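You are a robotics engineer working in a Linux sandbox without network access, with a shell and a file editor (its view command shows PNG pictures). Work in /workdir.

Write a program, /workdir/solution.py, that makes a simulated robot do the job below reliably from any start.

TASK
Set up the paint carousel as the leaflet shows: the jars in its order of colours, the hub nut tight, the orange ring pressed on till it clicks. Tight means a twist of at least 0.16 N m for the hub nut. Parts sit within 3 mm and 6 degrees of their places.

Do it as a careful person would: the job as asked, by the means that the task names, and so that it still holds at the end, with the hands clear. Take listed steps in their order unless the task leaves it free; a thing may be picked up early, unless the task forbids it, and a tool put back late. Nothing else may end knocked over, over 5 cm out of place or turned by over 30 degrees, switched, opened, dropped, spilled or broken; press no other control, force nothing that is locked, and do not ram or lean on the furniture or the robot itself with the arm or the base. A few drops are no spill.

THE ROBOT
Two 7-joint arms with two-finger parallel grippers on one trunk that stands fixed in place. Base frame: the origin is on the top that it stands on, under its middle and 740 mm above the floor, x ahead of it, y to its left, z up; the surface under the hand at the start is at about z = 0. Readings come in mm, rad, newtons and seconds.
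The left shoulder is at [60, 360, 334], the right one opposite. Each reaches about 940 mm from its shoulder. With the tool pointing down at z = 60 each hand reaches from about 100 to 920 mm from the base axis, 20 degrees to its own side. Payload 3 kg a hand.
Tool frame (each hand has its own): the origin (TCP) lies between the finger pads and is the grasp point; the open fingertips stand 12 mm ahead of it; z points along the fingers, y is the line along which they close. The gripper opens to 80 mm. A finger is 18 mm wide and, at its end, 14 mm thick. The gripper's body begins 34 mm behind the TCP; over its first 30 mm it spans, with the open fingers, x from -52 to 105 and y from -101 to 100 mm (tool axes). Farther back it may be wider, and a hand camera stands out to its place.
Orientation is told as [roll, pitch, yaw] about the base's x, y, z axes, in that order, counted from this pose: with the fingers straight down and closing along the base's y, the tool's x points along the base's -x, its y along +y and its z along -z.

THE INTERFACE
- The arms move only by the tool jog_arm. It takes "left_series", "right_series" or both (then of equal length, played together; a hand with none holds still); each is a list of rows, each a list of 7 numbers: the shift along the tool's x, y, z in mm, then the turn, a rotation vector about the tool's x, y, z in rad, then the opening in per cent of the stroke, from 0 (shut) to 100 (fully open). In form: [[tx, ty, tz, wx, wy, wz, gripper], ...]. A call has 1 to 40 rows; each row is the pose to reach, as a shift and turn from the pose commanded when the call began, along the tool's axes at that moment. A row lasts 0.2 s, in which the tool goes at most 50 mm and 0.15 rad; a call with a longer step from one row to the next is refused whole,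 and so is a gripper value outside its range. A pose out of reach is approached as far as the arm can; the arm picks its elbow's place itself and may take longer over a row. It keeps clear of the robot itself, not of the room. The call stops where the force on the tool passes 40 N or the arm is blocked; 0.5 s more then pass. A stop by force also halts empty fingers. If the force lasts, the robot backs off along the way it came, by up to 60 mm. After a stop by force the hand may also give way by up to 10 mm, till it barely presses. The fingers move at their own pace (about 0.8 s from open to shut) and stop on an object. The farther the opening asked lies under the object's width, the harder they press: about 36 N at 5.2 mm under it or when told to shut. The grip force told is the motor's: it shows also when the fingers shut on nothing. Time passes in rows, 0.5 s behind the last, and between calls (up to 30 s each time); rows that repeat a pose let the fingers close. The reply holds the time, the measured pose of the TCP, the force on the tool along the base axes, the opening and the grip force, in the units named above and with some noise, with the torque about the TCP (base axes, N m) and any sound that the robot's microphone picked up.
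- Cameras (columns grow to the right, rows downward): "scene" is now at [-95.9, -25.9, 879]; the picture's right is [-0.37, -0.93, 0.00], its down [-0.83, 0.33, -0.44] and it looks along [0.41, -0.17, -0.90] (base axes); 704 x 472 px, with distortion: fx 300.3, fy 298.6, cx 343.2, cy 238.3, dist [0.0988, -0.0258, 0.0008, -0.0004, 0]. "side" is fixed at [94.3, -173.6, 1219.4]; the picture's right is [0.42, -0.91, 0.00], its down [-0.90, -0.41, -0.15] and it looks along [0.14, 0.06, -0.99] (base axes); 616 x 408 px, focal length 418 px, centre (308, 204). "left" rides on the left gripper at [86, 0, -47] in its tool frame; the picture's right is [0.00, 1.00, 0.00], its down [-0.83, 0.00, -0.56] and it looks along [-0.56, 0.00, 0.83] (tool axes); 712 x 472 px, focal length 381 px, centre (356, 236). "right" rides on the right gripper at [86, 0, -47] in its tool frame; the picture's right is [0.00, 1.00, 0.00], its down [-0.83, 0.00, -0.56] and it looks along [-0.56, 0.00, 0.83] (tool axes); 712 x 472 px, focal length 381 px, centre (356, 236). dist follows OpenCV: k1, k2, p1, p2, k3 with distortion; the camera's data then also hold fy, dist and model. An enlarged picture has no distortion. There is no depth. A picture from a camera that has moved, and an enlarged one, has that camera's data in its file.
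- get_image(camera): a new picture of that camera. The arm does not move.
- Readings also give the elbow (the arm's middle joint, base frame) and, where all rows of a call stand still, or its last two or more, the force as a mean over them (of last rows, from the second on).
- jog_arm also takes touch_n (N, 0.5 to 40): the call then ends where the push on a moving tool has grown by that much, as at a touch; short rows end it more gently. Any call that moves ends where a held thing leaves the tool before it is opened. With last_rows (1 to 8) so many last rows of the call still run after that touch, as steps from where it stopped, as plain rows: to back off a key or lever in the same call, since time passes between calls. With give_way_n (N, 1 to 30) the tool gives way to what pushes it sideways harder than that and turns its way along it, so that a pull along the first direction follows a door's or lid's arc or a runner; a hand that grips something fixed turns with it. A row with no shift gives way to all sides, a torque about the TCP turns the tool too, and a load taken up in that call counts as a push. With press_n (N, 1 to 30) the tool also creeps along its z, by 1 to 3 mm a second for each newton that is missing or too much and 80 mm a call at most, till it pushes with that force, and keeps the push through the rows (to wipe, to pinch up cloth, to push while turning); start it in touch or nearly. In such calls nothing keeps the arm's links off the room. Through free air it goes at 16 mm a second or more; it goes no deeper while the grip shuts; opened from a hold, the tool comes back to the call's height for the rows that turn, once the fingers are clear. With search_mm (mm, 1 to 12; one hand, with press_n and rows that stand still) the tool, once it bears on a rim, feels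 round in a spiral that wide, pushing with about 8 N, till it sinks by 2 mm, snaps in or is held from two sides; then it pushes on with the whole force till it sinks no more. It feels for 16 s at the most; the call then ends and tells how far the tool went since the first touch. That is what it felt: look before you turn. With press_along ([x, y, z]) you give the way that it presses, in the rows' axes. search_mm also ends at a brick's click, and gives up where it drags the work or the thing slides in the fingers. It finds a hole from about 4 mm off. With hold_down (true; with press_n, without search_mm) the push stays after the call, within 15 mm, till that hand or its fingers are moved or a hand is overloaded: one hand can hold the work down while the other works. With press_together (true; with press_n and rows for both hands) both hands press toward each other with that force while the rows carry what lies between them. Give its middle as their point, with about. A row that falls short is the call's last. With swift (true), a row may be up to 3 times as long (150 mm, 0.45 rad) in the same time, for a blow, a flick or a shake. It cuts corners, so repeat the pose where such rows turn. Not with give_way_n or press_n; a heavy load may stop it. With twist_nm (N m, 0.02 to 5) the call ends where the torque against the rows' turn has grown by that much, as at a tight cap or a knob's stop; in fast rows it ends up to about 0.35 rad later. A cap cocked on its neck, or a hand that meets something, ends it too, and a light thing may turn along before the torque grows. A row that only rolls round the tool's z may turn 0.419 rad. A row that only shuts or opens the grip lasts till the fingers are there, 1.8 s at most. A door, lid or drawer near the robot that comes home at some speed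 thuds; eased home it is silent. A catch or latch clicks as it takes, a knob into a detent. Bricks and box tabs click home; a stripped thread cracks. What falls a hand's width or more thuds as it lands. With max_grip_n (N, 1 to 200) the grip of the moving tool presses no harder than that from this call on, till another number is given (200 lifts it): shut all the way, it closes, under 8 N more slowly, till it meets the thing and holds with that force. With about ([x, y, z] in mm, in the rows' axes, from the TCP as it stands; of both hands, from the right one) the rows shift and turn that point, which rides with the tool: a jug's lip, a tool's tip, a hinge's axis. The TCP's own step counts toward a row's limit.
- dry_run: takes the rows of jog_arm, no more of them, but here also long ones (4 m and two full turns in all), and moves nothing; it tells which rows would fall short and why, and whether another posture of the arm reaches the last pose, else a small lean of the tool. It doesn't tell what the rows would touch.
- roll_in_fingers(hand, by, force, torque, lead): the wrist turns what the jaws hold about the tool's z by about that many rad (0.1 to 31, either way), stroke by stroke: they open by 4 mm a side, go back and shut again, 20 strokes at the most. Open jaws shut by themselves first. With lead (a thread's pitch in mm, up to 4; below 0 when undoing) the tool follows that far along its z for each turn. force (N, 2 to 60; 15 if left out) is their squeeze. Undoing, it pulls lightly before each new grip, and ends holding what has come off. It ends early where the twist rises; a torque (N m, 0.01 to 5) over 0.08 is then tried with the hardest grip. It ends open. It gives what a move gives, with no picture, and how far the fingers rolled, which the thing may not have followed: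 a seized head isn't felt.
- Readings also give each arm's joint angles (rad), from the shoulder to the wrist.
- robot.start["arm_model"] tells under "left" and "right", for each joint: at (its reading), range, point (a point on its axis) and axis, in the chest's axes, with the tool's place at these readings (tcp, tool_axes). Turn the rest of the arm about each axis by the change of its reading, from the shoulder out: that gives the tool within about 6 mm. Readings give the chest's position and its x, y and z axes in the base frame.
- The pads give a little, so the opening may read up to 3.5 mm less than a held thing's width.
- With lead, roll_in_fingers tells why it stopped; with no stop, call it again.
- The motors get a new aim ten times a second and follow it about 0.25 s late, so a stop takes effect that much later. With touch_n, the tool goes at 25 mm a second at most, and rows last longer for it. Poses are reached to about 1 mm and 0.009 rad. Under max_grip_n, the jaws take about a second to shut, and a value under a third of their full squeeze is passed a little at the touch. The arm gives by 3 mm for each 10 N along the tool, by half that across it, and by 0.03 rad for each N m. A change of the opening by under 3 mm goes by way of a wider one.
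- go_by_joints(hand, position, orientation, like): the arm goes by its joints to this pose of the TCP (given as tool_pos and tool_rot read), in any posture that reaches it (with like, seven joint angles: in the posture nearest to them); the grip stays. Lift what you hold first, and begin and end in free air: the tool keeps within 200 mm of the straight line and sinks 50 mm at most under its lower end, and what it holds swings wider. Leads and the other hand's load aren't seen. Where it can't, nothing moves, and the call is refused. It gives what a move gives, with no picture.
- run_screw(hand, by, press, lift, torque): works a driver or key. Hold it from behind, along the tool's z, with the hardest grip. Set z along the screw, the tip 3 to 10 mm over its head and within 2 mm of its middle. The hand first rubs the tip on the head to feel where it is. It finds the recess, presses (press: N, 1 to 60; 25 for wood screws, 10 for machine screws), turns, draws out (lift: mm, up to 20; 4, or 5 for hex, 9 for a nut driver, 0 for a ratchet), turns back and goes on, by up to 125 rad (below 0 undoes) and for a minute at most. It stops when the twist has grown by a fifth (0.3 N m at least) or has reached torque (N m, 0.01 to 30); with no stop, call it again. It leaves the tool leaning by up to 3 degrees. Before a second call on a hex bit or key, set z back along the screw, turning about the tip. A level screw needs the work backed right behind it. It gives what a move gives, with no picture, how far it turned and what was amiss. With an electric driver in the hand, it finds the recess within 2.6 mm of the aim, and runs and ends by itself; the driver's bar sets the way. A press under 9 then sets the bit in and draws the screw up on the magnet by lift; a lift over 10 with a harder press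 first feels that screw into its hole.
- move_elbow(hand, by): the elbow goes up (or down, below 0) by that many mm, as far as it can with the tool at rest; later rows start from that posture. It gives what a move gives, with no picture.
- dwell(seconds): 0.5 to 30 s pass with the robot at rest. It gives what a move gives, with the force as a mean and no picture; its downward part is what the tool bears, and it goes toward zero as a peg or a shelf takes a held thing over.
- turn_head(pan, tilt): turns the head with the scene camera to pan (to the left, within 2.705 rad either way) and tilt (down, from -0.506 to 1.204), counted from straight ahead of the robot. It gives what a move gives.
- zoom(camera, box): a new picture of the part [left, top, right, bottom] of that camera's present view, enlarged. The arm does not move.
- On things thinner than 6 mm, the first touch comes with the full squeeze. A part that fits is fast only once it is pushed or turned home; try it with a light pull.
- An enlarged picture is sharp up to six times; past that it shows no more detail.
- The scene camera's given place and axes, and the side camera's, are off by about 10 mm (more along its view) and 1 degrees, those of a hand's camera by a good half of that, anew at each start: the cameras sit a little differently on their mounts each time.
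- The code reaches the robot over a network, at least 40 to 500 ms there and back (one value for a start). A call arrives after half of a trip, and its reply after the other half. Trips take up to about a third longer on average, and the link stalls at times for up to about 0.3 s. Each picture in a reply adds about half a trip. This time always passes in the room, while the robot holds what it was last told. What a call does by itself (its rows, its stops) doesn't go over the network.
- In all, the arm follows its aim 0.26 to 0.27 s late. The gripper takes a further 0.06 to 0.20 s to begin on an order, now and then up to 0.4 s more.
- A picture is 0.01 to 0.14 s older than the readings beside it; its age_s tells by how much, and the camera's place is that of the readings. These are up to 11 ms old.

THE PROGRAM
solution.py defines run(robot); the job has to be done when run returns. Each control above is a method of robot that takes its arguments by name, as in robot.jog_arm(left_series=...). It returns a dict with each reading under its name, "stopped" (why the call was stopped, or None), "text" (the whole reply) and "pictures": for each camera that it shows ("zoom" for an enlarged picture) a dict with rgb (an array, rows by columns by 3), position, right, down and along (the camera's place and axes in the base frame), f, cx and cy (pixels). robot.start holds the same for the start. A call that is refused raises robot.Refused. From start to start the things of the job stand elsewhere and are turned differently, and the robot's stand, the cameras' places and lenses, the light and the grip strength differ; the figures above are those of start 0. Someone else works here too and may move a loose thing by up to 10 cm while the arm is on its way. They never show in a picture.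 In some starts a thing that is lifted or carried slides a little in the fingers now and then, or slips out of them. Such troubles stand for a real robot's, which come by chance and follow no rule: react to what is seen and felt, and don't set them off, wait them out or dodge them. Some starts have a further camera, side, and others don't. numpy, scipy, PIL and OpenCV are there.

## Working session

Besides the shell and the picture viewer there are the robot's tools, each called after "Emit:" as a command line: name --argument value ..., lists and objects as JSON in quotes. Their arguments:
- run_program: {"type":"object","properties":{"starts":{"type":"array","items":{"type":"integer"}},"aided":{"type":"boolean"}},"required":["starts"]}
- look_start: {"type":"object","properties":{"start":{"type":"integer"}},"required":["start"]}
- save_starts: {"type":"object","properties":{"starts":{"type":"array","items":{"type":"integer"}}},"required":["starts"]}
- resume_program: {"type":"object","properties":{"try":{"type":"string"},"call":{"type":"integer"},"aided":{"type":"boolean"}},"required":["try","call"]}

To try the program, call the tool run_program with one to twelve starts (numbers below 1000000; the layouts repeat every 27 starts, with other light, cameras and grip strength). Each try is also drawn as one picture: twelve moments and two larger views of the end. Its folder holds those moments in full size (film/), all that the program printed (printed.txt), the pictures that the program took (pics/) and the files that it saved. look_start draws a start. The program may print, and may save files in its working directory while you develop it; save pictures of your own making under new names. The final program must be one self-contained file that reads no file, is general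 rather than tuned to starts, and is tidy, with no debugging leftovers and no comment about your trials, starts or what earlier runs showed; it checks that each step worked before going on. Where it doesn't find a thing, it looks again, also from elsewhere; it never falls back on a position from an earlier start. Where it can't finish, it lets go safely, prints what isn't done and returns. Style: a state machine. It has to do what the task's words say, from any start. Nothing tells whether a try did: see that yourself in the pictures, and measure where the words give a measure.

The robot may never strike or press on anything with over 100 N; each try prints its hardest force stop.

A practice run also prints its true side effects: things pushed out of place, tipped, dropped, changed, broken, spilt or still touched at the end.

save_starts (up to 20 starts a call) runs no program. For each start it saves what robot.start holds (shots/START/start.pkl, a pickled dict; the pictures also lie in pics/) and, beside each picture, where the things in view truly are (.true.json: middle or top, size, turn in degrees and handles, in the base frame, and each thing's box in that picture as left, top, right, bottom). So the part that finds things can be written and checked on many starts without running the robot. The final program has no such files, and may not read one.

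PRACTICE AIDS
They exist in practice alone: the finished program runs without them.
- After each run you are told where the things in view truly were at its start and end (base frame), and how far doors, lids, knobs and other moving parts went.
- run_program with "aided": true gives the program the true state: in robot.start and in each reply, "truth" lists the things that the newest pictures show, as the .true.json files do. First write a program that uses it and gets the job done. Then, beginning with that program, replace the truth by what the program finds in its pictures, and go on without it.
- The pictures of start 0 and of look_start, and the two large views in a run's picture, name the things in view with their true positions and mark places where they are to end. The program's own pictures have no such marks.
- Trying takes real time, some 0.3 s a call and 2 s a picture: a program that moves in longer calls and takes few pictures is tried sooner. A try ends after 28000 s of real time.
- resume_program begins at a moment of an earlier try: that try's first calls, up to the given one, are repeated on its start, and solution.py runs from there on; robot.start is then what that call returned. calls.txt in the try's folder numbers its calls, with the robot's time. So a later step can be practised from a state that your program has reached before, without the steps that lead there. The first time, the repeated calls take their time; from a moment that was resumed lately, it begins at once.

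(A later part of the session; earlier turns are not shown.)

```bash
cd /workdir && cat src/g_room.py
```

```text
# ---------------------------------------------------------------- the room

HAND = Shape([Box((-20, -102, -110), (20, 102, -34)), Box((-53, -18, -82), (-20, 18, -45)),
              Box((20, -15, -83), (112, 15, -44)), Box((-25, -103, -155), (25, 103, -113)),
              Cylinder(50, -215, -108), Cylinder(70, -370, -215)])
MAST = Shape([Cylinder(50, 0, 30), Box((-40, -25, 30), (72, 25, 104)),
              Cylinder(22, 104, 200, (-16, 0)), Cylinder(24, 200, 320, (-36, 0))])
FLANGE = Box((-160, -98, 0), (5, 98, 20))
ARM_FOOT = Shape([FLANGE, Cylinder(72, 0, 90), Cylinder(50, 90, 400)], bulk=[FLANGE, Cylinder(78, 0, 400)])
ROBOT = [Body(MAST, Pose([0, 0, 0]))] + [Body(ARM_FOOT, Pose([60, y, 0])) for y in (-360, 360)]

TRAVEL_HEIGHT = 185.0  # of the tool; what it holds then passes over the shaft and the jars
HOVER = 62.0  # over a grasp or a release, where the camera checks it
HAND_ROOM = 150.0  # things nearer than this to a grasp may be in the way


def hand_points(opening):
    return np.concatenate([finger_shape(min(opening, Arm.STROKE)).skin, HAND.skin])


def clearance(path, points, bodies, enough=25.0):
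    """How near these points of the tool come to the bodies along a path, up to `enough`."""
    swept = np.concatenate([pose.world(points) for pose in path[:1] + subdivided(path, 22.0, 0.2)])
    gap = enough if swept[:, 2].min() > 1.5 else 0.0
    for body in bodies:
        reach = np.hypot(body.shape.radius, body.shape.height / 2) + gap
        near = swept[norm(swept - body.middle) < reach]
        if len(near):
            gap = min(gap, body.distance(near).min())
    return gap


def arm_clearance(arm, path, bodies):
    """How near the wrist and the forearm come to the table and the things on it along a path."""
    balls = np.concatenate([arm.links(pose) for pose in path[:1] + subdivided(path, 45.0, 0.3)])
    gaps = [body.distance(balls).min() for body in bodies if body not in ROBOT]
    return min([balls[:, 2].min() + 15, *gaps]) - 58


class Room:
    """Where things are believed to be, and which parts are mounted."""

    def __init__(self):
        self.base, self.cards, self.parts, self.mounted = None, [], {}, set()
        self.top, self.shunned = None, []  # the table's top, and spots on it that proved awkward

    def fixed(self):
        return self.bodies(but=STEPS)

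    def body(self, name):
        return Body(SHAPES[name], self.parts[name])

    def things(self, but=()):
        """All that stands on the table."""
        base = [Body(BASE, self.base)] if self.base else []
        return base + self.cards + [self.body(name) for name in self.parts if name not in but]

    def bodies(self, but=()):
        return ROBOT + self.things(but)

    def waiting(self):
        return [name for name in STEPS if name not in self.mounted]

    def place_of(self, name):
        """Where the leaflet wants a part; the jars go by the turntable as it sits."""
        if name not in JARS:
            return self.base * PLACES[name]
        index = JARS.index(name)
        turntable = self.parts["turntable"] if "turntable" in self.mounted else self.place_of("turntable")
        return turntable * Pose(SOCKETS[index], spun(index * np.pi / 6))

    def carousel(self):
        """The shape of the turntable with the jars that it holds."""
        jars = [Cylinder(17.4, 16, 46.5, SOCKETS[JARS.index(name)], face=True) for name in JARS if name in self.mounted]
        return Shape(TURNTABLE.solids + jars, TURNTABLE.marks)

    def turn_carousel(self, pose):
        self.parts["turntable"] = pose
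        self.parts.update({name: self.place_of(name) for name in JARS if name in self.mounted})

    def will_be_covered(self, name, arms):
        """Whether the carousel may be in the way of the hands when this part's turn comes."""
        part, grip, turn = self.body(name), GRIPS[kind_of(name)], STEPS.index(name)
        if norm(part.pose.p - self.base.p) < TURNTABLE.radius + part.shape.radius + 6:
            return True
        bodies = [Body(SHAPES[other], self.place_of(other)) for other in STEPS[:turn]] + self.fixed()
        return not any(cost < 9 for arm in arms
                       for cost, _ in rated(arm, grasps(name, grip, part.pose, 0.0), hand_points(grip.wide), bodies))

    def release_of(self, name):
        """The part where the hand lets it go, and the bodies beside it there."""
        part = Body(SHAPES[name], self.place_of(name).shifted(DROPS.get(name, 0) * UP))
        return part.pose, apart_from(part, self.bodies(but=[name]))

    def is_crowded(self, name):
        """Whether a hand has no room at a part's place."""
        (pose, beside), grip = self.release_of(name), GRIPS[kind_of(name)]
        return all(clearance([put], hand_points(grip.loose), beside) <= 3 for put in grasps(name, grip, pose, 0.0))

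    def loose_near(self, point, but):
        """The small loose parts that are near enough to a point to hinder a hand there, the nearest first."""
        distances = {name: self.body(name).distance(point) for name in self.waiting()
                     if name in self.parts and name not in (*but, "turntable")}
        return sorted((name for name in distances if distances[name] < HAND_ROOM), key=distances.get)

    def lacking(self, names):
        """The room as it would be without these parts."""
        room = copy.copy(self)
        room.parts = {name: pose for name, pose in self.parts.items() if name not in names}
        return room

    def free_spots(self, name, arm, arms, crowded):
        """Bare places on the table, away from the `crowded` ones, where `arm` can set a part down
        and it is easily taken up again."""
        radius, place = SHAPES[name].radius, self.place_of(name).p
        spots = lattice(range(120, 600, 20), range(-660, 661, 20), [0])
        room = np.min([body.distance(spots + 4 * UP) for body in self.bodies(but=[name])], 0) - radius
        tall = np.min([body.distance(spots + 60 * UP) for body in ROBOT + self.cards], 0)
        free = (room > 34) & (tall > 75) & (norm(spots - self.base.p) > 165 + radius)
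        able = [other for other in arms if can_release(other, place)]

        def cost(spot, gap):
            return (reach_cost(arm, spot) + min(reach_cost(a, spot) + reach_cost(a, place) for a in able)
                    + 60 / min(gap, 70) + norm(spot - place) / 500
                    + 20 * sum(norm(spot - other) < HAND_ROOM + radius for other in crowded)
                    + 8 * sum(norm(spot - other) < 60 for other in self.shunned)
                    + 50 * (norm((spot - self.parts[name].p)[:2]) < 60))

        best = []
        for value, k in sorted((cost(spots[k], room[k]), k) for k in np.flatnonzero(free)):
            is_new = len(best) < 5 and all(norm(spots[k] - other) > 70 for other in best)
            if value < np.inf and is_new and self.top.is_bare(spots[k], radius + 36):
                best.append(spots[k])
        return best


# ---------------------------------------------------------------- planning

TILTS = (0.0, 0.3, -0.15, 0.6, -0.3, 0.9, -0.48, 1.1)  # of the tool, its camera's side up

# From the travel height down to the grasp; from that height to over the release; the part's pose at the end.
Move = namedtuple("Move", "ladder route goal")


def ladders(arm, pose, back):
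    """Ways down to a pose from the travel height: straight, from farther out, from ahead."""
    hover = pose.shifted(HOVER * back)
    top = hover.at_height(max(TRAVEL_HEIGHT, hover.p[2] + 1))
    outward = unit((pose.p - arm.shoulder) * [1, 1, 0])
    return [[top.shifted(shift), hover, pose] for shift in (0 * UP, 90 * outward, 100 * LEVEL[0])]


def routes(arm, start, end):
    """The stops between two poses at the travel height or over it: direct, or turning in the open."""
    a, b = arm.polar(start), arm.polar(end)
    azimuth = arm.sign * np.clip(arm.sign * (a[1] + b[1]) / 2, -0.7, 0.9)
    return [end], [arm.from_polar([460, azimuth, max(a[2], b[2], 230), *pose[3:]]) for pose in (a, b)] + [end]


def find_route(arm, before, put, points, bodies):
    """A clear route to over `put` that the arm can go, with its way down, after the path `before`."""
    start = before[-1] if before else arm.pose
    for top, hover, _ in ladders(arm, put, UP):
        for stops in routes(arm, start, top):
            route = arm.swing([start] + stops) + [hover]
            if (clearance([start] + route, points, bodies) > 5 and arm_clearance(arm, [start] + route, bodies) > 0
                    and arm.can_follow(before + route + [put])):
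                return route
    return None


def reach_cost(arm, wrist):
    """How ill it suits the arm to have its wrist over that point."""
    radius, inward = norm((wrist - arm.shoulder)[:2]), -arm.sign * bearing_of(wrist - arm.shoulder)
    if not 215 < radius < 795:
        return np.inf
    return max(340 - radius, 0) / 20 + max(radius - 650, 0) / 40 + 4 * max(inward - 1.15, 0)


def can_release(arm, wrist):
    """Near its own shoulder a loaded arm runs into the robot's body."""
    return 305 < norm((wrist - arm.shoulder)[:2]) < 795


def awkwardness(arm, pose):
    """How far from its ease a pose takes the arm; infinite where it is not worth asking."""
    radius, _, _, _, pitch, wrist = arm.polar(pose)
    twist = abs(wrist - Arm.WRIST_MIDDLE * arm.sign)
    if radius > 930 or any(norm(wrist_of(pose) - place) < 30 for place in arm.balked):
        return np.inf
    return reach_cost(arm, wrist_of(pose)) + 4 * max(twist - 2.3, 0) + 0.15 * twist + 3 * abs(pitch)


def grips_of(name, pose):
    """The grips for a part that rests like this; then the same with the fingers only just open enough."""
    grips = [GRIPS[kind_of(name)]]
    if name == "sponge":
        grips = [grip for grip in (*grips, SPONGE_LENGTHWISE) if abs(pose.R[2, grip.axis]) < 0.72]
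    return grips + [grip._replace(wide=grip.width + 9, loose=grip.width + 9) for grip in grips]


def grasps(name, grip, pose, tilt):
    """Poses of the tool that hold a part across its axis, however it rests."""
    height, bottom = SHAPES[name].height, Body(SHAPES[name], pose).skin()[:, 2].min()
    along = height - grip.height if pose.lean > HEAD_DOWN else min(grip.height, height + 5 * pose.R[2, 2])
    point = pose.world(along * UP)
    point[2] = max(point[2], 2.5 + 12 * np.cos(tilt) + 9 * abs(np.sin(tilt)))
    if name == "sponge":
        yaw, count = bearing_of(pose.R[:, grip.axis]) - np.pi / 2, 2
    else:
        yaw, count = (bearing_of(pose.R[:, 2]), 2) if np.sin(pose.lean) > UPRIGHT else (pose.yaw, 24)
    lifts = (0, 5) if 2 < bottom and point[2] < bottom + 22 else (0,)
    return [Pose(point + lift * UP, tool_axes(0, tilt, yaw + k * 2 * np.pi / count))
            for lift in lifts for k in range(count)]


def held_in(tool, pose):
    """A part's pose in the tool's frame, once the fingers have centred and squared it."""
    held, across = tool.inverse() * pose, np.array([1, 0, 1])
    squaring = turned(np.cross(held.R[:, 2], unit(held.R[:, 2] * across)))
    return Pose(squaring @ held.p * across, squaring @ held.R)


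def set_downs(part, spots, held):
    """Poses of the tool that set a part on these spots: upright, or on its side if it was head down.
    Where the hand would meet the table, the part is left to tip or sink the last bit."""
    slant, hand = np.arctan2(-held.R[0, 2], -held.R[2, 2]), hand_points(Arm.STROKE)
    pitch = np.sign(slant) * np.pi / 2 * (part.pose.lean > HEAD_DOWN) - slant
    for gap, tip in itertools.product((0, 3), np.linspace(0, 0.22, 12)):
        axes = tool_axes(0, pitch - np.sign(pitch) * tip, 0) @ held.R
        put = resting(part.shape, 0 * UP, axes).shifted(gap * UP) * held.inverse()
        if put.world(hand)[:, 2].min() > 2:
            return [pose * put for spot in spots for pose in turns_of(Pose(spot), 12)]
    return []


def rated(arm, poses, points, bodies, back=None):
    """(cost, pose) of those poses that the hand can come to, the best first."""
    options = []
    for pose in poses:
        cost = awkwardness(arm, pose)
        if cost < np.inf:
            path = [pose, pose.shifted(HOVER * (-pose.R[:, 2] if back is None else back))]
            gap = clearance(path, points, bodies)
            if gap > 3 and (gap := min(gap, arm_clearance(arm, path, bodies))) > 3:
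                options.append((cost + 40 / gap, pose))
    return sorted(options, key=lambda option: option[0])


def turns_of(pose, count):
    return [pose * Pose([0, 0, 0], spun(k * 2 * np.pi / count)) for k in range(count)]


def apart_from(body, others):
    """The other bodies, but for those that this one rests on."""
    return [other for other in others if other.distance(body.skin()).min() > 4]


class Planner:
    """Finds how one arm takes a part from where it is to its place, or else to one of some spots."""

    def __init__(self, arm, room, name, grip, spots=None):
        self.arm, self.name, self.part, self.grip, self.spots = arm, name, room.body(name), grip, spots
        self.others = room.bodies(but=[name])
        self.place, self.beside = room.release_of(name) if spots is None else (None, self.others)
        self.open_hand, self.loose_hand = hand_points(grip.wide), hand_points(grip.loose)
        self.releases, self.reachable = {}, {}

    def can_reach(self, pose):
        key = tuple(np.round(np.append(pose.p / 4, 20 * pose.R[:2])))
        if key not in self.reachable:
            self.reachable[key] = self.arm.can_reach(pose)
        return self.reachable[key]

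    def rate_releases(self, held):
        if self.spots is None:
            poses = [goal * held.inverse() for goal in turns_of(self.place, LIKENESS.get(self.name, 24))]
        else:
            poses = set_downs(self.part, self.spots, held)
        poses = [pose for pose in poses if can_release(self.arm, wrist_of(pose))]
        return rated(self.arm, poses, self.loose_hand, self.beside, UP)

    def puts(self, pick, held):
        """(cost, the tool's pose) of the releases that go with a grasp, the best first."""
        turn_matters = self.name in LIKENESS and self.spots is None
        key = tuple(np.round(np.append(held.p, 50 * (held.R if turn_matters else held.R[:, 2]))))
        if key not in self.releases:
            self.releases[key] = self.rate_releases(held)
        options, arm = [], self.arm
        for cost, put in self.releases[key]:
            wrist = arm.polar(put)[5]
            if self.name == "nut" and self.spots is None:  # its first turn onto the thread has to be a long one
                cost += 2 * max(Arm.WRIST_MIDDLE * arm.sign + 1.8 - wrist, 0)
            options.append((cost + 0.15 * abs(wrist - arm.polar(pick)[5]), put))
        return sorted(options, key=lambda option: option[0])

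    def picks(self, tilt):
        """(cost, grasp, its releases), the best first."""
        options, poses = [], grasps(self.name, self.grip, self.part.pose, tilt)
        for cost, pick in rated(self.arm, poses, self.open_hand, self.others):
            if self.part.distance(pick.world(HAND.skin)).min() > 2:
                puts = self.puts(pick, held_in(pick, self.part.pose))
                options += [(cost + puts[0][0], pick, puts)] if puts else []
        return sorted(options, key=lambda option: option[0])

    def route_for(self, before, held, puts):
        """A route to one of the best releases and the part's pose there, or None."""
        load = np.concatenate([self.loose_hand, held.world(self.part.shape.skin)])
        for put in itertools.islice((put for _, put in puts[:12] if self.can_reach(put)), 3):
            route = find_route(self.arm, before, put, load, self.others)
            if route:
                return route, put * held
        return None

    def search(self, picks, travel, visits=4):
        """Takes the hand over a grasp from which the whole move can be made, and returns that move."""
        for _, pick, puts in picks:
            if not (self.can_reach(pick) and any(self.can_reach(put) for _, put in puts[:12])):
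                continue
            held, back = held_in(pick, self.part.pose), -pick.R[:, 2]
            for top, hover, _ in ladders(self.arm, pick, back):
                lift = [pick.shifted(8 * back), hover, top]
                if (clearance([hover, top], self.open_hand, self.others) > 5
                        and clearance(lift, held.world(self.part.shape.skin), apart_from(self.part, self.others)) > 2
                        and self.can_reach(top) and travel(top) and self.arm.can_follow([hover, pick])):
                    found = self.route_for([hover, pick, hover, top], held, puts)
                    if found:
                        return Move([top, hover, pick], *found)
                    break
            visits -= 1
            if not visits:
                break
        return None
```

```bash
cd /workdir && cat src/f_arm.py; cat dev/suffix.py; cat build.sh
```

```text
# ---------------------------------------------------------------- the arms

class Trouble(Exception):
    """A step did not go as planned."""


def subdivided(path, step, turn=0.13):
    """The poses after the first of a path, at most `step` and `turn` apart."""
    poses = []
    for a, b in zip(path, path[1:]):
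        rotation = rotvec_of(a.R.T @ b.R)
        count = int(max(norm(b.p - a.p) / step, norm(rotation) / turn)) + 1
        poses += [Pose(a.p + share * (b.p - a.p), a.R @ turned(share * rotation))
                  for share in np.arange(1, count + 1) / count]
    return poses


def offset(a, b):
    """How far apart two poses are: distance and angle."""
    return norm(a.p - b.p), norm(rotvec_of(a.R.T @ b.R))


def wrist_of(pose):
    return pose.world(-250 * UP)


def camera_pose(target, distance, yaw, pitch=0.0):
    """The tool's pose from which its camera looks at that point."""
    axes = tool_axes(0, pitch, yaw)
    return Pose(target - axes @ (distance * CAMERA_AIM + CAMERA_PLACE), axes)


class Arm:
    """One arm with its gripper and camera."""

    STROKE = 80.0
    WRIST_MIDDLE, WRIST_SPAN = -0.785, 2.86  # of the left arm; the right one is its mirror image

    def __init__(self, robot, side):
        self.robot, self.side, self.reply = robot, side, robot.start
        self.sign = 1 if side == "left" else -1
        self.shoulder = np.array([60.0, 360.0 * self.sign, 0.0])
        self.rest = self.from_polar([484, 1.05 * self.sign, 410, 0, 0, 0])
        self.lens, self.aim, self.sounds = Lens(), self.STROKE, []
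        self.balked = []  # places of the wrist that it fell short of

    def read(self, name):
        return np.array(self.reply[f"{self.side}_{name}"])

    @property
    def pose(self):
        return Pose(self.read("tool_pos"), tool_axes(*self.read("tool_rot")))

    @property
    def opening(self):
        return float(self.read("opening"))

    @property
    def free_turn(self):
        """How far the wrist can still turn clockwise."""
        return self.WRIST_SPAN + self.sign * (self.read("joint angles")[6] - self.WRIST_MIDDLE)

    def polar(self, pose):
        """Radius and azimuth about the shoulder, height, roll, pitch and the wrist's turn."""
        d, (roll, pitch, yaw) = pose.p - self.shoulder, tool_angles(pose.R)
        azimuth = bearing_of(d)
        return np.array([norm(d[:2]), azimuth, d[2], roll, pitch,
                         wrap(yaw - azimuth, self.WRIST_MIDDLE * self.sign)])

    def from_polar(self, polar):
        radius, azimuth, z, roll, pitch, wrist = polar
        return Pose(self.shoulder + radius * heading(azimuth) + z * UP, tool_axes(roll, pitch, wrist + azimuth))

    def links(self, pose):
        """The middles of balls that roughly fill the wrist and the forearm, with the tool at that pose."""
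        along, knuckle = pose.R[:, 2], pose.world(-210 * UP)
        across = unit(np.cross(along, (self.shoulder - knuckle) * [1, 1, 0]))
        wrist = knuckle + 88 * np.cross(across, along)
        forearm = unit(self.shoulder + 334 * UP - wrist)
        return wrist + np.array([-bulge * self.sign * across + back * forearm
                                 for bulge, back in ((0, 0), (75, 0), (0, 110), (60, 110), (0, 220))])

    def swing(self, stops):
        """A path round the shoulder, after the first of these poses; the wrist stays within its range."""
        path, polars = [], [self.polar(stop) for stop in stops]
        for a, b in zip(polars, polars[1:]):
            count = int(max(abs(b[1] - a[1]) / 0.4, abs(b[5] - a[5]) / 1.5)) + 1
            path += [self.from_polar(a + (b - a) * (k + 1) / count) for k in range(count)]
        return path

    def series(self, rows):
        return {f"{self.side}_series": [[*map(float, row), 100 * self.aim / self.STROKE] for row in rows]}

    def rows_through(self, poses):
        rows, turn, back = [], np.zeros(3), self.pose.inverse()
        for pose in poses:
            local = back * pose
            ways = rotvec_of(local.R) + 2 * np.pi * np.arange(-1, 2)[:, None] * unit(rotvec_of(local.R))
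            turn = ways[norm(ways - turn).argmin()]
            rows.append([*local.p, *turn])
        return rows

    def note(self, reply):
        self.reply = reply
        self.sounds += re.findall(r"heard: (.*)", reply["text"])
        return reply["stopped"]

    def jog(self, rows, **options):
        """Plays rows of shift and turn; returns why they stopped early, if they did."""
        try:
            return self.note(self.robot.jog_arm(**self.series(rows), **options))
        except self.robot.Refused as refusal:
            raise Trouble(f"the {self.side} arm refused to move: {refusal}") from refusal

    def rehearse(self, path):
        try:
            return self.robot.dry_run(**self.series(self.rows_through(path)))["text"]
        except self.robot.Refused:
            return "it would fall short"

    def can_follow(self, path):
        return "fall short" not in self.rehearse(path)

    def can_reach(self, pose):
        """Whether any posture reaches that pose."""
        verdict = self.rehearse([pose])
        return "fall short" not in verdict or "another posture of the arm reaches" in verdict

    def jump(self, pose):
        """Goes to a pose by the joints, into the posture with the elbow upright, if it can.
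        At rest the shoulder is swivelled, which turns its bulge out of the other arm's way."""
        radius, azimuth, z, _, _, wrist = self.polar(pose)
        shoulder, elbow = (radius - 470) / 370 - (z - 190) / 800, 2.45 - (radius - 470) / 245 - (z - 190) / 800
        swivel = 1.5 if pose is self.rest else 0.0
        like = [-azimuth * self.sign - swivel, shoulder, swivel, elbow, 0, np.pi - shoulder - elbow, wrist * self.sign]
        try:
            self.note(self.robot.go_by_joints(hand=self.side, position=pose.p.tolist(), like=[float(q) for q in like],
                                              orientation=tool_angles(pose.R).tolist()))
        except self.robot.Refused:
            return False
        return offset(self.pose, pose)[0] < 10

    def follow(self, path, step=42.0, **options):
        """Moves along a path; returns why it stopped early, if it did."""
        while path:
            poses = subdivided([self.pose, *path], step)
            now, path = poses[:38], poses[38:]
            stopped = self.jog(self.rows_through(now + now[-1:]), **options)
            if stopped:
                return stopped
            distance, angle = offset(self.pose, now[-1])
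            if distance > 12 or angle > 0.06:
                self.balked.append(wrist_of(now[-1]))
                raise Trouble(f"the {self.side} arm fell short of its aim")
        return None

    def go(self, path, step=42.0, **options):
        stopped = self.follow(path, step, **options)
        if stopped:
            raise Trouble(f"the {self.side} arm was stopped: {stopped}")

    def lower(self, pose, back=UP):
        """Feels its way to a pose, in stages that take out the arm's error; tells how far short it ended."""
        for rise, step in ((30, 10.0), (13, 5.0), (0, 2.0)):
            stage = pose.shifted(rise * back)
            if (self.pose.p - stage.p) @ back > 1 and self.follow([stage], step, touch_n=4):
                break
        return (self.pose.p - pose.p) @ back

    def twist(self, angle, pitch=0.0, step=0.25, **options):
        """Turns clockwise about the tool's z, sinking as along a thread of that pitch."""
        angles = np.linspace(0, angle, int(abs(angle) / step) + 2)[1:]
        return self.jog([(0, 0, pitch * a / (2 * np.pi), 0, 0, a) for a in [*angles, angle, angle]], **options)

    def press(self, force, **options):
        """Pushes down with that force, on the spot."""
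        if self.pose.R[2, 2] > -0.999:
            options["press_along"] = [float(v) for v in -UP @ self.pose.R]
        return self.jog([np.zeros(6)] * 8, press_n=force, **options)

    def open(self, width):
        self.aim = min(width, self.STROKE)
        self.jog([np.zeros(6)])

    def shut(self, force):
        self.aim = 0.0
        self.jog([np.zeros(6)] * 2, max_grip_n=force)

    def look(self):
        picture = self.robot.get_image(camera=self.side)["pictures"][self.side]
        return View(picture, self.pose, self.opening, self.lens)

    def enlarge(self, view, point, span):
        """A closer picture of what the present view shows within `span` of a point."""
        half = np.minimum(span / view.scale(point) * view.size / view.size[1], view.size / 2)
        middle = np.clip(view.project(point), half, view.size - half)
        box = [int(v) for v in (*(middle - half), *(middle + half))]
        return View(self.robot.zoom(camera=self.side, box=box)["pictures"]["zoom"], view.tool, self.opening, self.lens)


# ---- dev only
import pickle as _pk, time as _tm, builtins as _bi, traceback as _tb
np.set_printoptions(precision=2,suppress=True,linewidth=200,legacy='1.25')
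_LOG=open('log.txt','w'); _T0=_tm.time(); _N=[0]; _JOB=[None]
def print(*a): _bi.print(*a,file=_LOG,flush=True)
class _Spy:
    def __init__(s,r): s.r=r; s.start=r.start; s.Refused=r.Refused; s.last=r.start; s.n=0; s.dry=0
    def __getattr__(s,name):
        def call(**k):
            if _tm.time()-_T0>3300: raise RuntimeError('WATCHDOG')
            try: r=getattr(s.r,name)(**k)
            except s.r.Refused as e: print('    REFUSED',name,str(e)[:200]); raise
            s.n+=1
            if name=='dry_run':
                s.dry+=1
                if 'fall short' in r['text']: print('    dry',len(list(k.values())[0]),r['text'][r['text'].index('fall short'):][:230].replace('\n',' '))
            elif name in('get_image','zoom'):
                pic=list(r['pictures'].values())[0]; _N[0]+=1
                e=dict(hand=k['camera'],pic=pic,truth=r.get('truth'),read={a:b for a,b in s.last.items() if a not in('pictures','text','truth','arm_model')},tag=_JOB[0].tag if _JOB[0] else '',name=getattr(_JOB[0],'name',None))
                ok,e['png']=cv2.imencode('.png',pic['rgb']); e['pic']={a:b for a,b in pic.items() if a!='rgb'}
                with open('views.pkl','ab') as f: _pk.dump(e,f)
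                n=e['name']; TN={'thrust bearing':'bearing','rinse cup':'cup','brush scrubber':'scrubber','hub nut':'nut','blotting block':'sponge','splash ring':'ring'}
                t=[t for t in e['truth'] or [] if TN.get(t['name'],t['name'].split()[0])==n]; h=k['camera']
                print('    pic',_N[0]-1,h,*[('TRUE',x['centre'],x['yaw'],x['tilt'],'in tool',Pose(s.last[h+'_tool_pos'],tool_axes(*s.last[h+'_tool_rot'])).local(x['centre']).round(1).tolist()) for x in t])
            else:
                s.last=r; h=k.get('hand') or ('left' if 'left_series' in k else 'right')
                x=[l for l in r['text'].split('\n') if l.startswith(('heard','stopped')) or 'out of reach' in l]
                print('   ',s.n,r['clock'],name[:3],h[0],len(k.get(h+'_series',[])),{a:b for a,b in k.items() if 'series' not in a and a not in('like','position','orientation','hand')} or '',r[h+'_tool_pos'],r[h+'_tool_rot'],'F',r[h+'_contact_force'],'Mz',r[h+'_moment'][2],'o',r[h+'_opening'],'q3',r[h+'_joint angles'][2],*[l[:130] for l in x])
            return r
        return call
def _wrap(name):
    f=getattr(Job,name)
    def g(self,*a,**k):
        if _tm.time()-_T0>3300: raise RuntimeError('WATCHDOG')
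        self.tag=name; print(name.upper(),getattr(self,'name',''),'real %.0f'%(_tm.time()-_T0))
        try: return f(self,*a,**k)
        except Trouble as e: print('  TROUBLE',e); raise
    g.__name__=name; setattr(Job,name,g)
for _n in 'wake survey calibrate locate choose plan make_room approach grasp carry align put_back seat set_down thread tighten snap_on release verify verify_aside search recover inspect centre finish'.split():
    if hasattr(Job,_n): _wrap(_n)
def run(robot):
    spy=_Spy(robot); j=_JOB[0]=Job(spy); j.tag=''
    try: j.run()
    except Exception: print(_tb.format_exc()); _bi.print('CRASH',_tb.format_exc()[-300:])
    finally: _pk.dump({h:(a.lens.mount.p,a.lens.mount.R,a.lens.table) for h,a in zip(('left','right'),j.arms)}|{'base':j.room.base and (j.room.base.p,j.room.base.R)},open('state.pkl','wb'))
    _bi.print('left:',j.room.waiting(),dict(j.troubles)); print('END calls',spy.n,'dry',spy.dry,'real %.0f'%(_tm.time()-_T0))
#!/bin/sh
cd /workdir
if [ "$1" = final ]; then cat src/*.py | grep -v '# dev$' > solution.py; else cat src/*.py dev/suffix.py > solution.py; fi
python3 -m py_compile solution.py
```

```bash
cd /workdir && cat /tmp/t8.py; time python3 /tmp/t8.py 35 2>&1 | tail -40
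```

```text
exec(open('/workdir/dev/lib.py').read())
D,TR=pickle.load(open('/tmp/tones.pkl','rb'))
class R: start={}
import builtins
pr=builtins.print; print=lambda *a:None
def fake(self,picks,travel):
    c,pick,puts=picks[0]; self.c=c; return (self,pick,puts[0][1]*held_in(pick,self.part.pose))
Planner.search=fake
Job.use=lambda s,a:setattr(s,'arm',a)
for s in map(int,sys.argv[1:]):
    run=f'026_start{s}'; le,base=calibrated(run); P=pickle.load(open(f'runs/{run}/parts.pkl','rb')); V=[mkview(e,le) for e in load(run)[:4]]
    if s==38: P['teal']=(TR[s]['teal'][0],LEVEL)
    j=Job(R); j.views=V; room=j.room; room.base=base
    room.cards=[Body(Shape([Box((0,-w/2,0),(2,w/2,h))],bulk=[Box((0,-w/2,-60),(140,w/2,h))]),Pose(*c)) for c,(w,h,l) in zip(P.pop('cards'),CARDS)]
    room.parts={n:Pose(*v) for n,v in P.items()}; room.top=TableTop(V,[room.body(n) for n in room.parts]); t=time.time(); out=[]; st=j.choose
    try:
      while st!=j.inspect:
        st=st()
        if st==j.approach:
            p,pick,g=j.move; room.parts[j.name]=g
            if not j.aside: room.mounted.add(j.name)
            if j.aside or p.c>9: out.append('%s %s t%.1f c%.0f%s'%(j.name,p.arm.side[0],tool_angles(pick.R)[1],p.c,' ->%d,%d'%tuple(g.p[:2]) if j.aside else ''))
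            st=j.choose
    except (GiveUp,Trouble) as e: out.append(str(e))
    pr(s,'%.0fs'%(time.time()-t),' | '.join(out))
35 40s bearing l t0.0 c12 | red l t0.0 c4 ->320,120 | yellow r t-0.1 c7 ->440,220 | sponge r t0.0 c5 ->460,-300 | sponge r t0.0 c4 ->460,-300 | cup l t0.0 c5 ->420,380 | nut l t0.0 c10 | orange r t0.0 c5 ->320,120 | purple r t0.0 c9 | sponge l t0.0 c15
real	0m41.557s
user	0m41.278s
sys	0m0.189s
```

```bash
cd /workdir && cat src/e_find.py
```

```text
# ---------------------------------------------------------------- finding things

class Grid:
    """A level grid over the part of the table that some views show (rows along x)."""

    def __init__(self, views, step):
        corners = np.concatenate([v.on_level(np.array([[0, 0], [0, 1], [1, 0], [1, 1]]) * v.size, 0)
                                  for v in views])
        low = np.clip(corners.min(0)[:2], (-80, -900), (700, 700))
        high = np.clip(corners.max(0)[:2], low + 100, (860, 900))
        self.step, self.low = step, low
        self.xy = np.stack(np.meshgrid(*map(np.arange, low, high, (step, step)), indexing="ij"), -1)

    def points(self, z):
        return np.dstack([self.xy, np.full(self.xy.shape[:2], z)])

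    def blend(self, views, z, layer, unseen=0.0):
        """The mean over the views of layer(view) at that height, scaled to -1..1."""
        total, weight = 1e-3 * unseen, 1e-3
        for view in views:
            pixels = view.project(self.points(z))
            seen = view.read(view.clear, pixels)
            total, weight = total + seen * (2 * view.read(np.float32(layer(view)), pixels) - 1), weight + seen
        return total / weight

    def mean_over(self, values, zone, reach, yaw):
        """At each cell, the mean of values over zone(x, y), turned by yaw and put on that cell."""
        steps = np.arange(-int(reach / self.step), int(reach / self.step) + 1) * self.step
        x, y = np.meshgrid(steps, steps, indexing="ij")
        kernel = np.float32(zone(np.cos(yaw) * x + np.sin(yaw) * y, np.cos(yaw) * y - np.sin(yaw) * x))
        return cv2.filter2D(np.float32(values), -1, kernel / kernel.sum(), borderType=cv2.BORDER_CONSTANT)

    def best_match(self, pattern, reach, yaws, allowed=True):
        """The pose where the zones of a pattern [(values, zone)] all agree best, and how well."""
        best = -1.0, None
        for yaw in yaws:
            means = np.array([self.mean_over(values, zone, reach, yaw) for values, zone in pattern])
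            score = np.where(allowed, (means.mean(0) + means.min(0)) / 2, -1)
            cell = np.unravel_index(score.argmax(), score.shape)
            if score[cell] > best[0]:
                best = score[cell], Pose([*self.xy[cell], 0], spun(yaw))
        return best

    def away_from(self, bodies, margin):
        points = self.points(3.0)
        return np.all([body.distance(points) > margin for body in bodies] or [True], 0)


def strip(x0, x1, y0, y1):
    return lambda x, y: (x >= x0) & (x <= x1) & (y >= y0) & (y <= y1)


def annulus(r0, r1):
    return lambda x, y: (np.hypot(x, y) >= r0) & (np.hypot(x, y) <= r1)


def without(zone, hole):
    return lambda x, y: zone(x, y) & ~hole(x, y)


def is_table(view):
    return view.table


def is_grey(view):
    """Neutral things are bluer than the tan table."""
    return (norm(view.tones[..., 1:] - [-0.12, 0.25]) < 0.17) * (1 - view.table)


def is_dark(view):
    return (view.tones[..., 0] < -0.45) * is_grey(view)


def is_paper(view):
    return (view.tones[..., 0] > -1.0) * (1 - view.table)


def find_base(views):
    grid = Grid(views, 5.0)
    grey, table = grid.blend(views, 5, is_grey), grid.blend(views, 0, is_table)
    pattern = [(grey, strip(-70, 70, -210, -70)), (grey, strip(-70, 70, -70, 70)),
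               (table, without(strip(-104, 104, -244, 104), strip(-84, 84, -224, 84))),
               (grid.blend(views, 45, is_dark), strip(-45, 45, -45, 45))]
    score, pose = grid.best_match(pattern, 270, np.arange(-np.pi, np.pi, np.pi / 30))
    return pose if score > 0.4 else None


def fitted_card(views, foot, width, height, lean):
    shape = Shape([Box((0, -width / 2, 0), (2, width / 2, height))],
                  bulk=[Box((0, -width / 2, -60), (140, width / 2, height))])
    guesses = [foot * Pose([0, y, 0], turned([0, lean, 0])) for y in range(-90, 91, 15)]
    fits = [fit_pose(views, shape, guess, SLIDE_AND_SPIN, (10, 4)) for guess in guesses]
    return Body(shape, max(fits, key=lambda fit: fit.quality).pose)


def find_cards(views, known):
    """The cards, first by the line where each stands on the table, and the space behind them."""
    grid, cards = Grid(views, 4.0), []
    paper, table = grid.blend(views, 0, is_paper), grid.blend(views, 0, is_table)
    for width, height, lean in CARDS:
        half, free = width / 2, grid.away_from(known + cards, 12)
        ends = without(strip(-10, 12, -half - 30, half + 30), strip(-20, 20, -half - 8, half + 8))
        pattern = [(table, strip(-24, -2, -half, half)), (table, ends),
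                   (np.where(free, paper, -1), strip(2, 24, -half, half))]
        score, foot = grid.best_match(pattern, half + 40, np.arange(-0.8, 0.81, 0.04))
        if score > 0.3:
            cards.append(fitted_card(views, foot, width, height, lean))
    if len(cards) == len(CARDS):
        cards.append(Body(BEHIND_CARDS, Pose([max(card.pose.p[0] for card in cards), 0, 0])))
    return cards


def tone_at(views, points, blockers=()):
    """The typical tone of these points in the views that show most of them, or None."""
    tones = []
    for view in views:
        seen = view.shows(points, blockers)
        if seen.mean() > 0.5:
            tones.append(np.median(view.read(view.tones, view.project(points[seen])), 0))
    return np.median(tones, 0) if tones else None


def by_its_dots(views, pose):
    """The turntable's pose, spun about its axis so that the colours of its four dots agree."""
    angles = np.arange(120) * np.pi / 60
    points = pose.world(norm(DOTS[0, :2]) * heading(angles) + 5 * UP)
    contrast = np.zeros((120, 3))
    for view in views:
        seen = view.shows(points)
        if seen.sum() > 20:
            tones = view.read(view.tones, view.project(points[seen]))
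            contrast[seen] += tones - np.median(tones, 0)
    dots = unit(np.array([TONES[colour] for colour in DOT_COLOURS]) - TONES["white"])
    score = sum(np.roll(contrast @ dot, -30 * k + near) for k, dot in enumerate(dots) for near in (-2, 0, 2))
    return pose * Pose([0, 0, 0], spun(angles[score.argmax()]))


def fitted_turntable(views, guess, is_level):
    pose = fit_pose(views, Shape(TURNTABLE.solids), guess, SLIDE if is_level else IN_SPACE, (12, 7, 4, 2)).pose
    return fit_pose(views, TURNTABLE, by_its_dots(views, pose), SLIDE_AND_SPIN if is_level else range(6), (3, 2, 1.5, 1))


def find_turntable(views, known):
    """The turntable, flat on the table."""
    grid = Grid(views, 4.0)
    pattern = [(grid.blend(views, 8, is_grey), annulus(25, 105)),
               (grid.blend(views, 3, is_table), annulus(122, 140)),
               (grid.blend(views, 32, is_dark), annulus(0, 18))]
    score, pose = grid.best_match(pattern, 145, [0.0], grid.away_from(known, 60))
    fit = fitted_turntable(views, pose, True) if score > 0.35 else None
    return fit.pose if fit and fit.quality > 0.3 else None


def find_fallen_turntable(views):
    """The turntable, flat on the table or propped up on something."""
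    grid, fits = Grid(views, 4.0), []
    for z in (0, 20, 40, 60, 80):
        dark = grid.blend(views, z + 8, is_dark)
        pattern = [(grid.blend(views, z + 8, is_grey), annulus(25, 105)), (-dark, annulus(35, 60)),
                   (grid.blend(views, z + 30, is_dark), annulus(0, 18))]
        score, pose = grid.best_match(pattern, 110, [0.0])
        if score > 0.3:
            tilts = [0 * UP, *(0.25 * heading(np.arange(6) * np.pi / 3))] if z else []
            fits += [fitted_turntable(views, Pose(pose.p + z * UP, turned(tilt)), False) for tilt in tilts]
            fits += [] if z else [fitted_turntable(views, pose, True)]
    print("   fallen", [(f.pose.p.round().tolist(), round(f.pose.lean, 2), round(f.quality, 2)) for f in sorted(fits, key=lambda f: -f.quality)[:6]])  # dev
    best = max(fits, key=lambda fit: fit.quality + 0.05 * (fit.pose.p[2] == 0), default=None)
    return best.pose if best and best.quality > 0.4 else None


# For each round kind of part: the circles (radius, height) that mark it from above,
# and where its colour is read (radii, height).
ROUND_KINDS = {
    "jar": ([(17.7, 42)], ((5, 9, 13), 42)),
    "cup": ([(26, 56)], ((20, 25), 56)),
    "ring": ([(30, 14), (16, 14)], ((21, 25), 14)),
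    "bearing": ([(24, 12), (13, 12)], ((17, 20), 12)),
    "nut": ([(16, 18), (16, 18), (5, 18)], ((9, 12), 18)),
    "scrubber": ([(19.6, 4)], ((9, 13, 17), 6)),
}
MOST_DOUBT = 7.0


def kind_of(name):
    return "jar" if name in JARS else name


def face_points(name):
    """Points of a part's upper face, in its own frame."""
    if name == "sponge":
        return np.array([(x, y, 26.0) for x in (-18, -9, 0, 9, 18) for y in (-11, 0, 11)])
    radii, z = ROUND_KINDS[kind_of(name)][1]
    return joined(circle(r, z, count=12) for r in radii)[0]


class Slopes:
    """The directions of a picture's edges, laid on level planes."""

    def __init__(self, view, grid):
        self.view, self.grid, self.planes = view, grid, {}
        blur = 0.35 * grid.step / view.scale(view.on_level(view.centre, 20))
        self.image = cv2.GaussianBlur(np.sqrt(view.image), (0, 0), blur)

    def plane(self, z):
        if z not in self.planes:
            pixels = self.view.project(self.grid.points(z))
            level = self.view.read(self.image, pixels)
            gx, gy = (cv2.Scharr(level, -1, *order) / 32 for order in ((0, 1), (1, 0)))
            xx, yy, xy = (cv2.transform(a * b, np.ones((1, 3))) for a, b in ((gx, gx), (gy, gy), (gx, gy)))
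            weight = cv2.erode(self.view.read(self.view.clear, pixels), None) / (xx + yy + 0.08)
            self.planes[z] = (xx - yy) * weight, 2 * xy * weight
        return self.planes[z]

    def roundness(self, radius, z):
        """At each cell, how well the edges follow a circle around it at that height."""
        step = self.grid.step
        reach = int(radius / step + 3)
        x, y = np.mgrid[-reach:reach + 1, -reach:reach + 1] * step
        shell = np.exp(-0.5 * ((np.hypot(x, y) - radius) / (0.6 * step)) ** 2)
        shell, double = np.float32(shell / shell.sum()), np.float32(2 * np.arctan2(y, x))
        return sum(cv2.filter2D(values, -1, shell * wave(double))
                   for values, wave in zip(self.plane(z), (np.cos, np.sin)))


def peaks(grid, score, least, most, apart=8.0):
    """The places of the highest scores."""
    top, best = (score >= cv2.dilate(score, np.ones((9, 9), np.uint8))) & (score > least), []
    for xy in grid.xy[top][np.argsort(-score[top])]:
        if len(best) < most and all(norm(xy - other) > apart for other in best):
            best.append(xy)
    return best


def sponge_guesses(view, known):
    grid, inside = Grid([view], 3.0), strip(-24, 24, -17, 17)
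    like = grid.blend([view], 26, lambda view: tone_gap(view.tones, "sponge") < 1.7)
    pattern = [(like, inside), (0.5 - like / 2, without(strip(-31, 31, -24, 24), inside))]
    free = grid.away_from(known, 10)
    for _ in range(2):
        score, pose = grid.best_match(pattern, 40, np.arange(18) * np.pi / 18, free)
        if score < 0.3:
            return
        yield pose
        free = free & (norm(grid.xy - pose.p[:2]) > 35)


def guesses_in(view, kinds, known):
    """(kind, pose) of what may be a part in one picture."""
    grid = Grid([view], 1.8)
    slopes, free = Slopes(view, grid), grid.away_from(known, 10)
    for kind in kinds:
        if kind == "sponge":
            yield from ((kind, pose) for pose in sponge_guesses(view, known))
        else:
            score = np.mean([slopes.roundness(r, z) for r, z in ROUND_KINDS[kind][0]], 0)
            yield from ((kind, Pose([*xy, 0])) for xy in peaks(grid, score * free, 0.3, 16))


def on_table(views, shape, pose):
    """The share of the ground around a standing part that looks like the table."""
    points, body = pose.world(circle(shape.radius + 9, 0, count=32)[0]), Body(shape, pose)
    values = [view.read(view.table, view.project(points))[view.shows(points, [body])] for view in views]
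    return max([v.mean() for v in values if len(v) > 5], default=0.0)


class TableTop:
    """Where some views show the table, or nothing but these loose bodies on it."""

    def __init__(self, views, loose):
        self.layers = {view: np.maximum(view.table, view.cover(loose, 3)) for view in views}

    def is_bare(self, spot, radius):
        rings = np.array([spot + circle(share * radius, 0, count=24)[0] for share in (0.2, 0.6, 1)])
        return any(view.shows(rings[-1]).all() and view.read(layer, view.project(rings)).mean(1).min() > 0.85
                   for view, layer in self.layers.items())


def level_freedoms(name, pose):
    return SLIDE_AND_SPIN if name in LIKENESS or np.sin(pose.lean) > UPRIGHT else SLIDE


Sighting = namedtuple("Sighting", "kind pose quality tone")


def sightings(views, names, known):
    """What stands upright on the table, apart from the `known` bodies, and may be one of these parts."""
    found = []
    for view in views:
        for kind, guess in guesses_in(view, sorted({kind_of(name) for name in names}), known):
            kin = [name for name in names if kind_of(name) == kind]
            tone = tone_at([view], guess.world(face_points(kin[0])), known)
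            if (tone is None or min(tone_gap(tone, name) for name in kin) > 5
                    or any(s.kind == kind and s.quality > 0.5 and norm(s.pose.p - guess.p) < 5 for s in found)):
                continue
            shape, near = SHAPES[kin[0]], [body for body in known if body.distance(guess.p) < 150]
            fit = fit_pose(views, shape, guess, level_freedoms(kind, guess), (4, 3, 2), near)
            if fit.quality > 0.3 and on_table(views, shape, fit.pose) > 0.3:
                found.append(Sighting(kind, fit.pose, fit.quality, tone))
    return found


def named(found, names, believed):
    """Gives the sightings their names, each name and each spot once: {name: pose}."""
    spots = []
    for sighting in sorted(found, key=lambda s: -s.quality):
        spot = next((spot for spot in spots if norm(spot[0].pose.p - sighting.pose.p) < 30), None)
        spot.append(sighting) if spot else spots.append([sighting])

    def doubt(name, sighting):
        if sighting.kind != kind_of(name):
            return np.inf
        stayed = name in believed and norm(believed[name].p - sighting.pose.p) < 6
        return tone_gap(sighting.tone, name) + 8 * (1 - sighting.quality) - 2 * stayed

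    doubts = np.array([[min(MOST_DOUBT, *(doubt(name, s) for s in spot)) for spot in spots] for name in names])
    return {names[i]: min(spots[j], key=lambda s: doubt(names[i], s)).pose
            for i, j in zip(*linear_sum_assignment(doubts)) if doubts[i, j] < MOST_DOUBT}


# ---------------------------------------------------------------- finding a part that fell

def is_coloured_like(view, name):
    return np.clip(4 - tone_gap(view.tones, name, 0.4), 0, 1) * (1 - view.table)


def best_spots(grid, scores, reach, known):
    """The three best points of {height: scores} that are within `reach` of a support, but not inside one."""
    found, best = [], []
    for z, score in scores.items():
        for xy in peaks(grid, score, 0.3, 8, 35.0):
            gap = min(body.distance(np.append(xy, z)) for body in known)
            if gap > -8 and min(gap, z) < reach:
                found.append((score[tuple(np.int32(np.round((xy - grid.low) / grid.step)))], np.append(xy, z)))
    for _, spot in sorted(found, key=lambda option: -option[0]):
        best += [spot] if all(norm((spot - other)[:2]) > 35 for other in best) else []
    return best[:3]


def coloured_spots(views, name, known, masked):
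    """Middles of patches in a part's colour that are none of the `masked` bodies."""
    grid, radius, scores = Grid(views, 3.0), SHAPES[name].radius, {}
    likeness = {view: is_coloured_like(view, name) * (1 - view.cover(masked, 2)) for view in views}
    for z in range(12, 135, 12):
        like = grid.blend(views, z, likeness.get, unseen=-1.0)
        scores[z] = (grid.mean_over(like, annulus(0, 0.7 * radius), 30, 0)
                     - grid.mean_over(like, annulus(40, 52), 55, 0) - z / 800)
    return best_spots(grid, scores, radius + 16, known)


def round_spots(views, name, known):
    """Middles of what is round like the part standing on one of the floors."""
    grid, half = Grid(views, 1.8), SHAPES[name].height / 2
    slopes, circles = [Slopes(view, grid) for view in views], ROUND_KINDS[kind_of(name)][0]
    scores = {floor + half: sum(s.roundness(r, floor + z) for s in slopes for r, z in circles) / len(circles)
              for floor in FLOORS}
    return best_spots(grid, scores, half + 3, known)


class Outlines:
    """The directions of a picture's edges, spread by a millimetre or two, and where it has a part's colour."""

    def __init__(self, view, name, point):
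        self.view, self.pixel = view, float(1 / view.scale(point))
        self.likeness = cv2.GaussianBlur(np.float32(is_coloured_like(view, name)) ** 2, (0, 0), self.pixel)
        image = cv2.GaussianBlur(np.sqrt(view.image), (0, 0), 0.4 * self.pixel)
        gx, gy = (cv2.Scharr(image, -1, *order) * self.pixel / 32 for order in ((1, 0), (0, 1)))
        xx, yy, xy = (cv2.transform(a * b, np.ones((1, 3))) for a, b in ((gx, gx), (gy, gy), (gx, gy)))
        self.field = cv2.GaussianBlur(cv2.merge([xx - yy, 2 * xy]) / (xx + yy + 0.1)[..., None], (0, 0), self.pixel)

    def read(self, layer, pixels, body, shifts):
        """A layer at some pixels of a body, for each shift of that body."""
        moves = self.view.project(body.middle + shifts) - self.view.project(body.middle)
        return self.view.read(layer, np.float32(pixels) + np.float32(moves[:, None]))

    def agreement(self, body, shifts, blockers):
        """For each shift of a body, how well its edges run along the picture's."""
        view, (points, tangents) = self.view, body.shape.edges(body.pose.local(self.view.camera.p))
        points = body.pose.world(points)
        pixels, seen = view.project(points), view.shows(points, blockers)
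        along = unit(view.project(points + 0.1 * tangents @ body.pose.R.T) - pixels)
        wanted = np.stack([along[:, 1] ** 2 - along[:, 0] ** 2, -2 * along[:, 0] * along[:, 1]], -1) * seen[:, None]
        found = self.read(self.field, pixels, body, shifts).reshape(len(shifts), -1)
        return found @ np.float32(wanted).ravel() / (seen.sum() + 10)

    def colouring(self, body, shifts):
        """For each shift of a body, the share of the part's colour inside its outline and just round it."""
        step = int(3 * self.pixel) + 1
        inside = self.view.cover([body])[::step, ::step]
        zones = [np.argwhere(zone)[:, ::-1] * step for zone in (inside, cv2.dilate(inside, None) - inside)]
        return np.array([self.read(self.likeness, zone, body, shifts).mean(1) if len(zone) else 0 * shifts[:, 0]
                         for zone in zones])


def orientations(name, leans, count):
    """The ways in which a part can be turned at each of these leans, `count` of them to a full turn."""
    spins = (0, np.pi / 2) if name == "sponge" else (0,)
    return [spun(yaw) @ turned([0, lean, 0]) @ spun(spin) for lean in leans for spin in spins
            for yaw in np.arange(count if np.sin(lean) > 0.01 or name == "sponge" else 1) * 2 * np.pi / count
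            if lean < 2 or name not in TWO_FACED]


def lattice(*axes):
    return np.array(list(itertools.product(*axes)), float)


def can_rest(body, others):
    """Whether a body lies on the table or on others without reaching into them."""
    points = np.vstack([body.skin(), body.middle])
    lowest = points[:, 2].min()
    depths = [solid.distance(other.pose.local(points)).min()
              for other in others for solid in other.shape.solids if solid not in HOLDERS]
    return min([lowest, *depths]) > -3.5 and min([lowest, *(other.distance(points).min() for other in others)]) < 7


def examine(views, name, spot, blockers, care):
    """The best fit of a part whose middle is near that spot, at rest on the table or propped up on
    something; with a `care` of 1 roughly, with 2 closely. Its quality is 0 if it cannot be the part."""
    shape, outlines = SHAPES[name], [Outlines(view, name, spot) for view in views]
    level = lattice(range(-18, 19, 2), range(-18, 19, 2), [0])
    space = lattice(*[range(-12, 13, 5 - care)] * 3)
    rests = orientations(name, (0, 1.88) if name == "scrubber" else (0, np.pi / 2, np.pi), 24)
    props = orientations(name, np.linspace(0, np.pi, 4 * care + 1), 12 * care)

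    def scores_of(body, shifts):
        return sum(o.agreement(body, shifts, blockers) + [1.5, -1.5] @ o.colouring(body, shifts) for o in outlines)

    def best_placed(poses, shifts, count):
        scores = np.array([scores_of(Body(shape, pose), shifts) for pose in poses])
        return [poses[k].shifted(shifts[scores[k].argmax()]) for k in np.argsort(-scores.max(1))[:count]]

    def judged(fit, doubt=0.0):
        body = Body(shape, fit.pose)
        inside, around = np.hstack([o.colouring(body, np.zeros((1, 3))) for o in outlines])
        quality = (fit.quality + 0.3 * (inside - around).mean()) * fit.count / (fit.count + 25) - doubt
        return fit._replace(quality=quality * (inside.max() > 0.12 and can_rest(body, blockers)))

    fits = [judged(fit_pose(views, shape, pose, SLIDE_AND_SPIN, (3, 2, 1, 1), blockers))
            for pose in best_placed([resting(shape, spot, axes) for axes in rests], level, 3 * care)]
    if any(body.distance(spot) < shape.radius + 25 for body in blockers):
        for pose in best_placed([Pose(spot - shape.height / 2 * axes[:, 2], axes) for axes in props], space, 3 * care ** 2):
            middle, freedoms = Pose(Body(shape, pose).middle, pose.R), range(6 if name == "sponge" else 5)
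            fits.append(judged(fit_pose(views, shape, pose, freedoms, (4, 3, 2, 1, 1), blockers, middle), 0.1))
    best = max(fits, key=lambda fit: fit.quality)
    print("   examine", spot.round(), "->", Body(shape, best.pose).middle.round(1), best.pose.R[:, 2], "q %.2f n %d" % best[1:], np.hstack([o.colouring(Body(shape, best.pose), np.zeros((1, 3))) for o in outlines]).mean(1), "|", *["%.1f:%.2f" % (f.pose.lean, f.quality) for f in sorted(fits, key=lambda f: -f.quality)[:4]])  # dev
    return best


def distinct(spots):
    return [spot for k, spot in enumerate(spots) if all(norm(spot - other) > 12 for other in spots[:k])]
```

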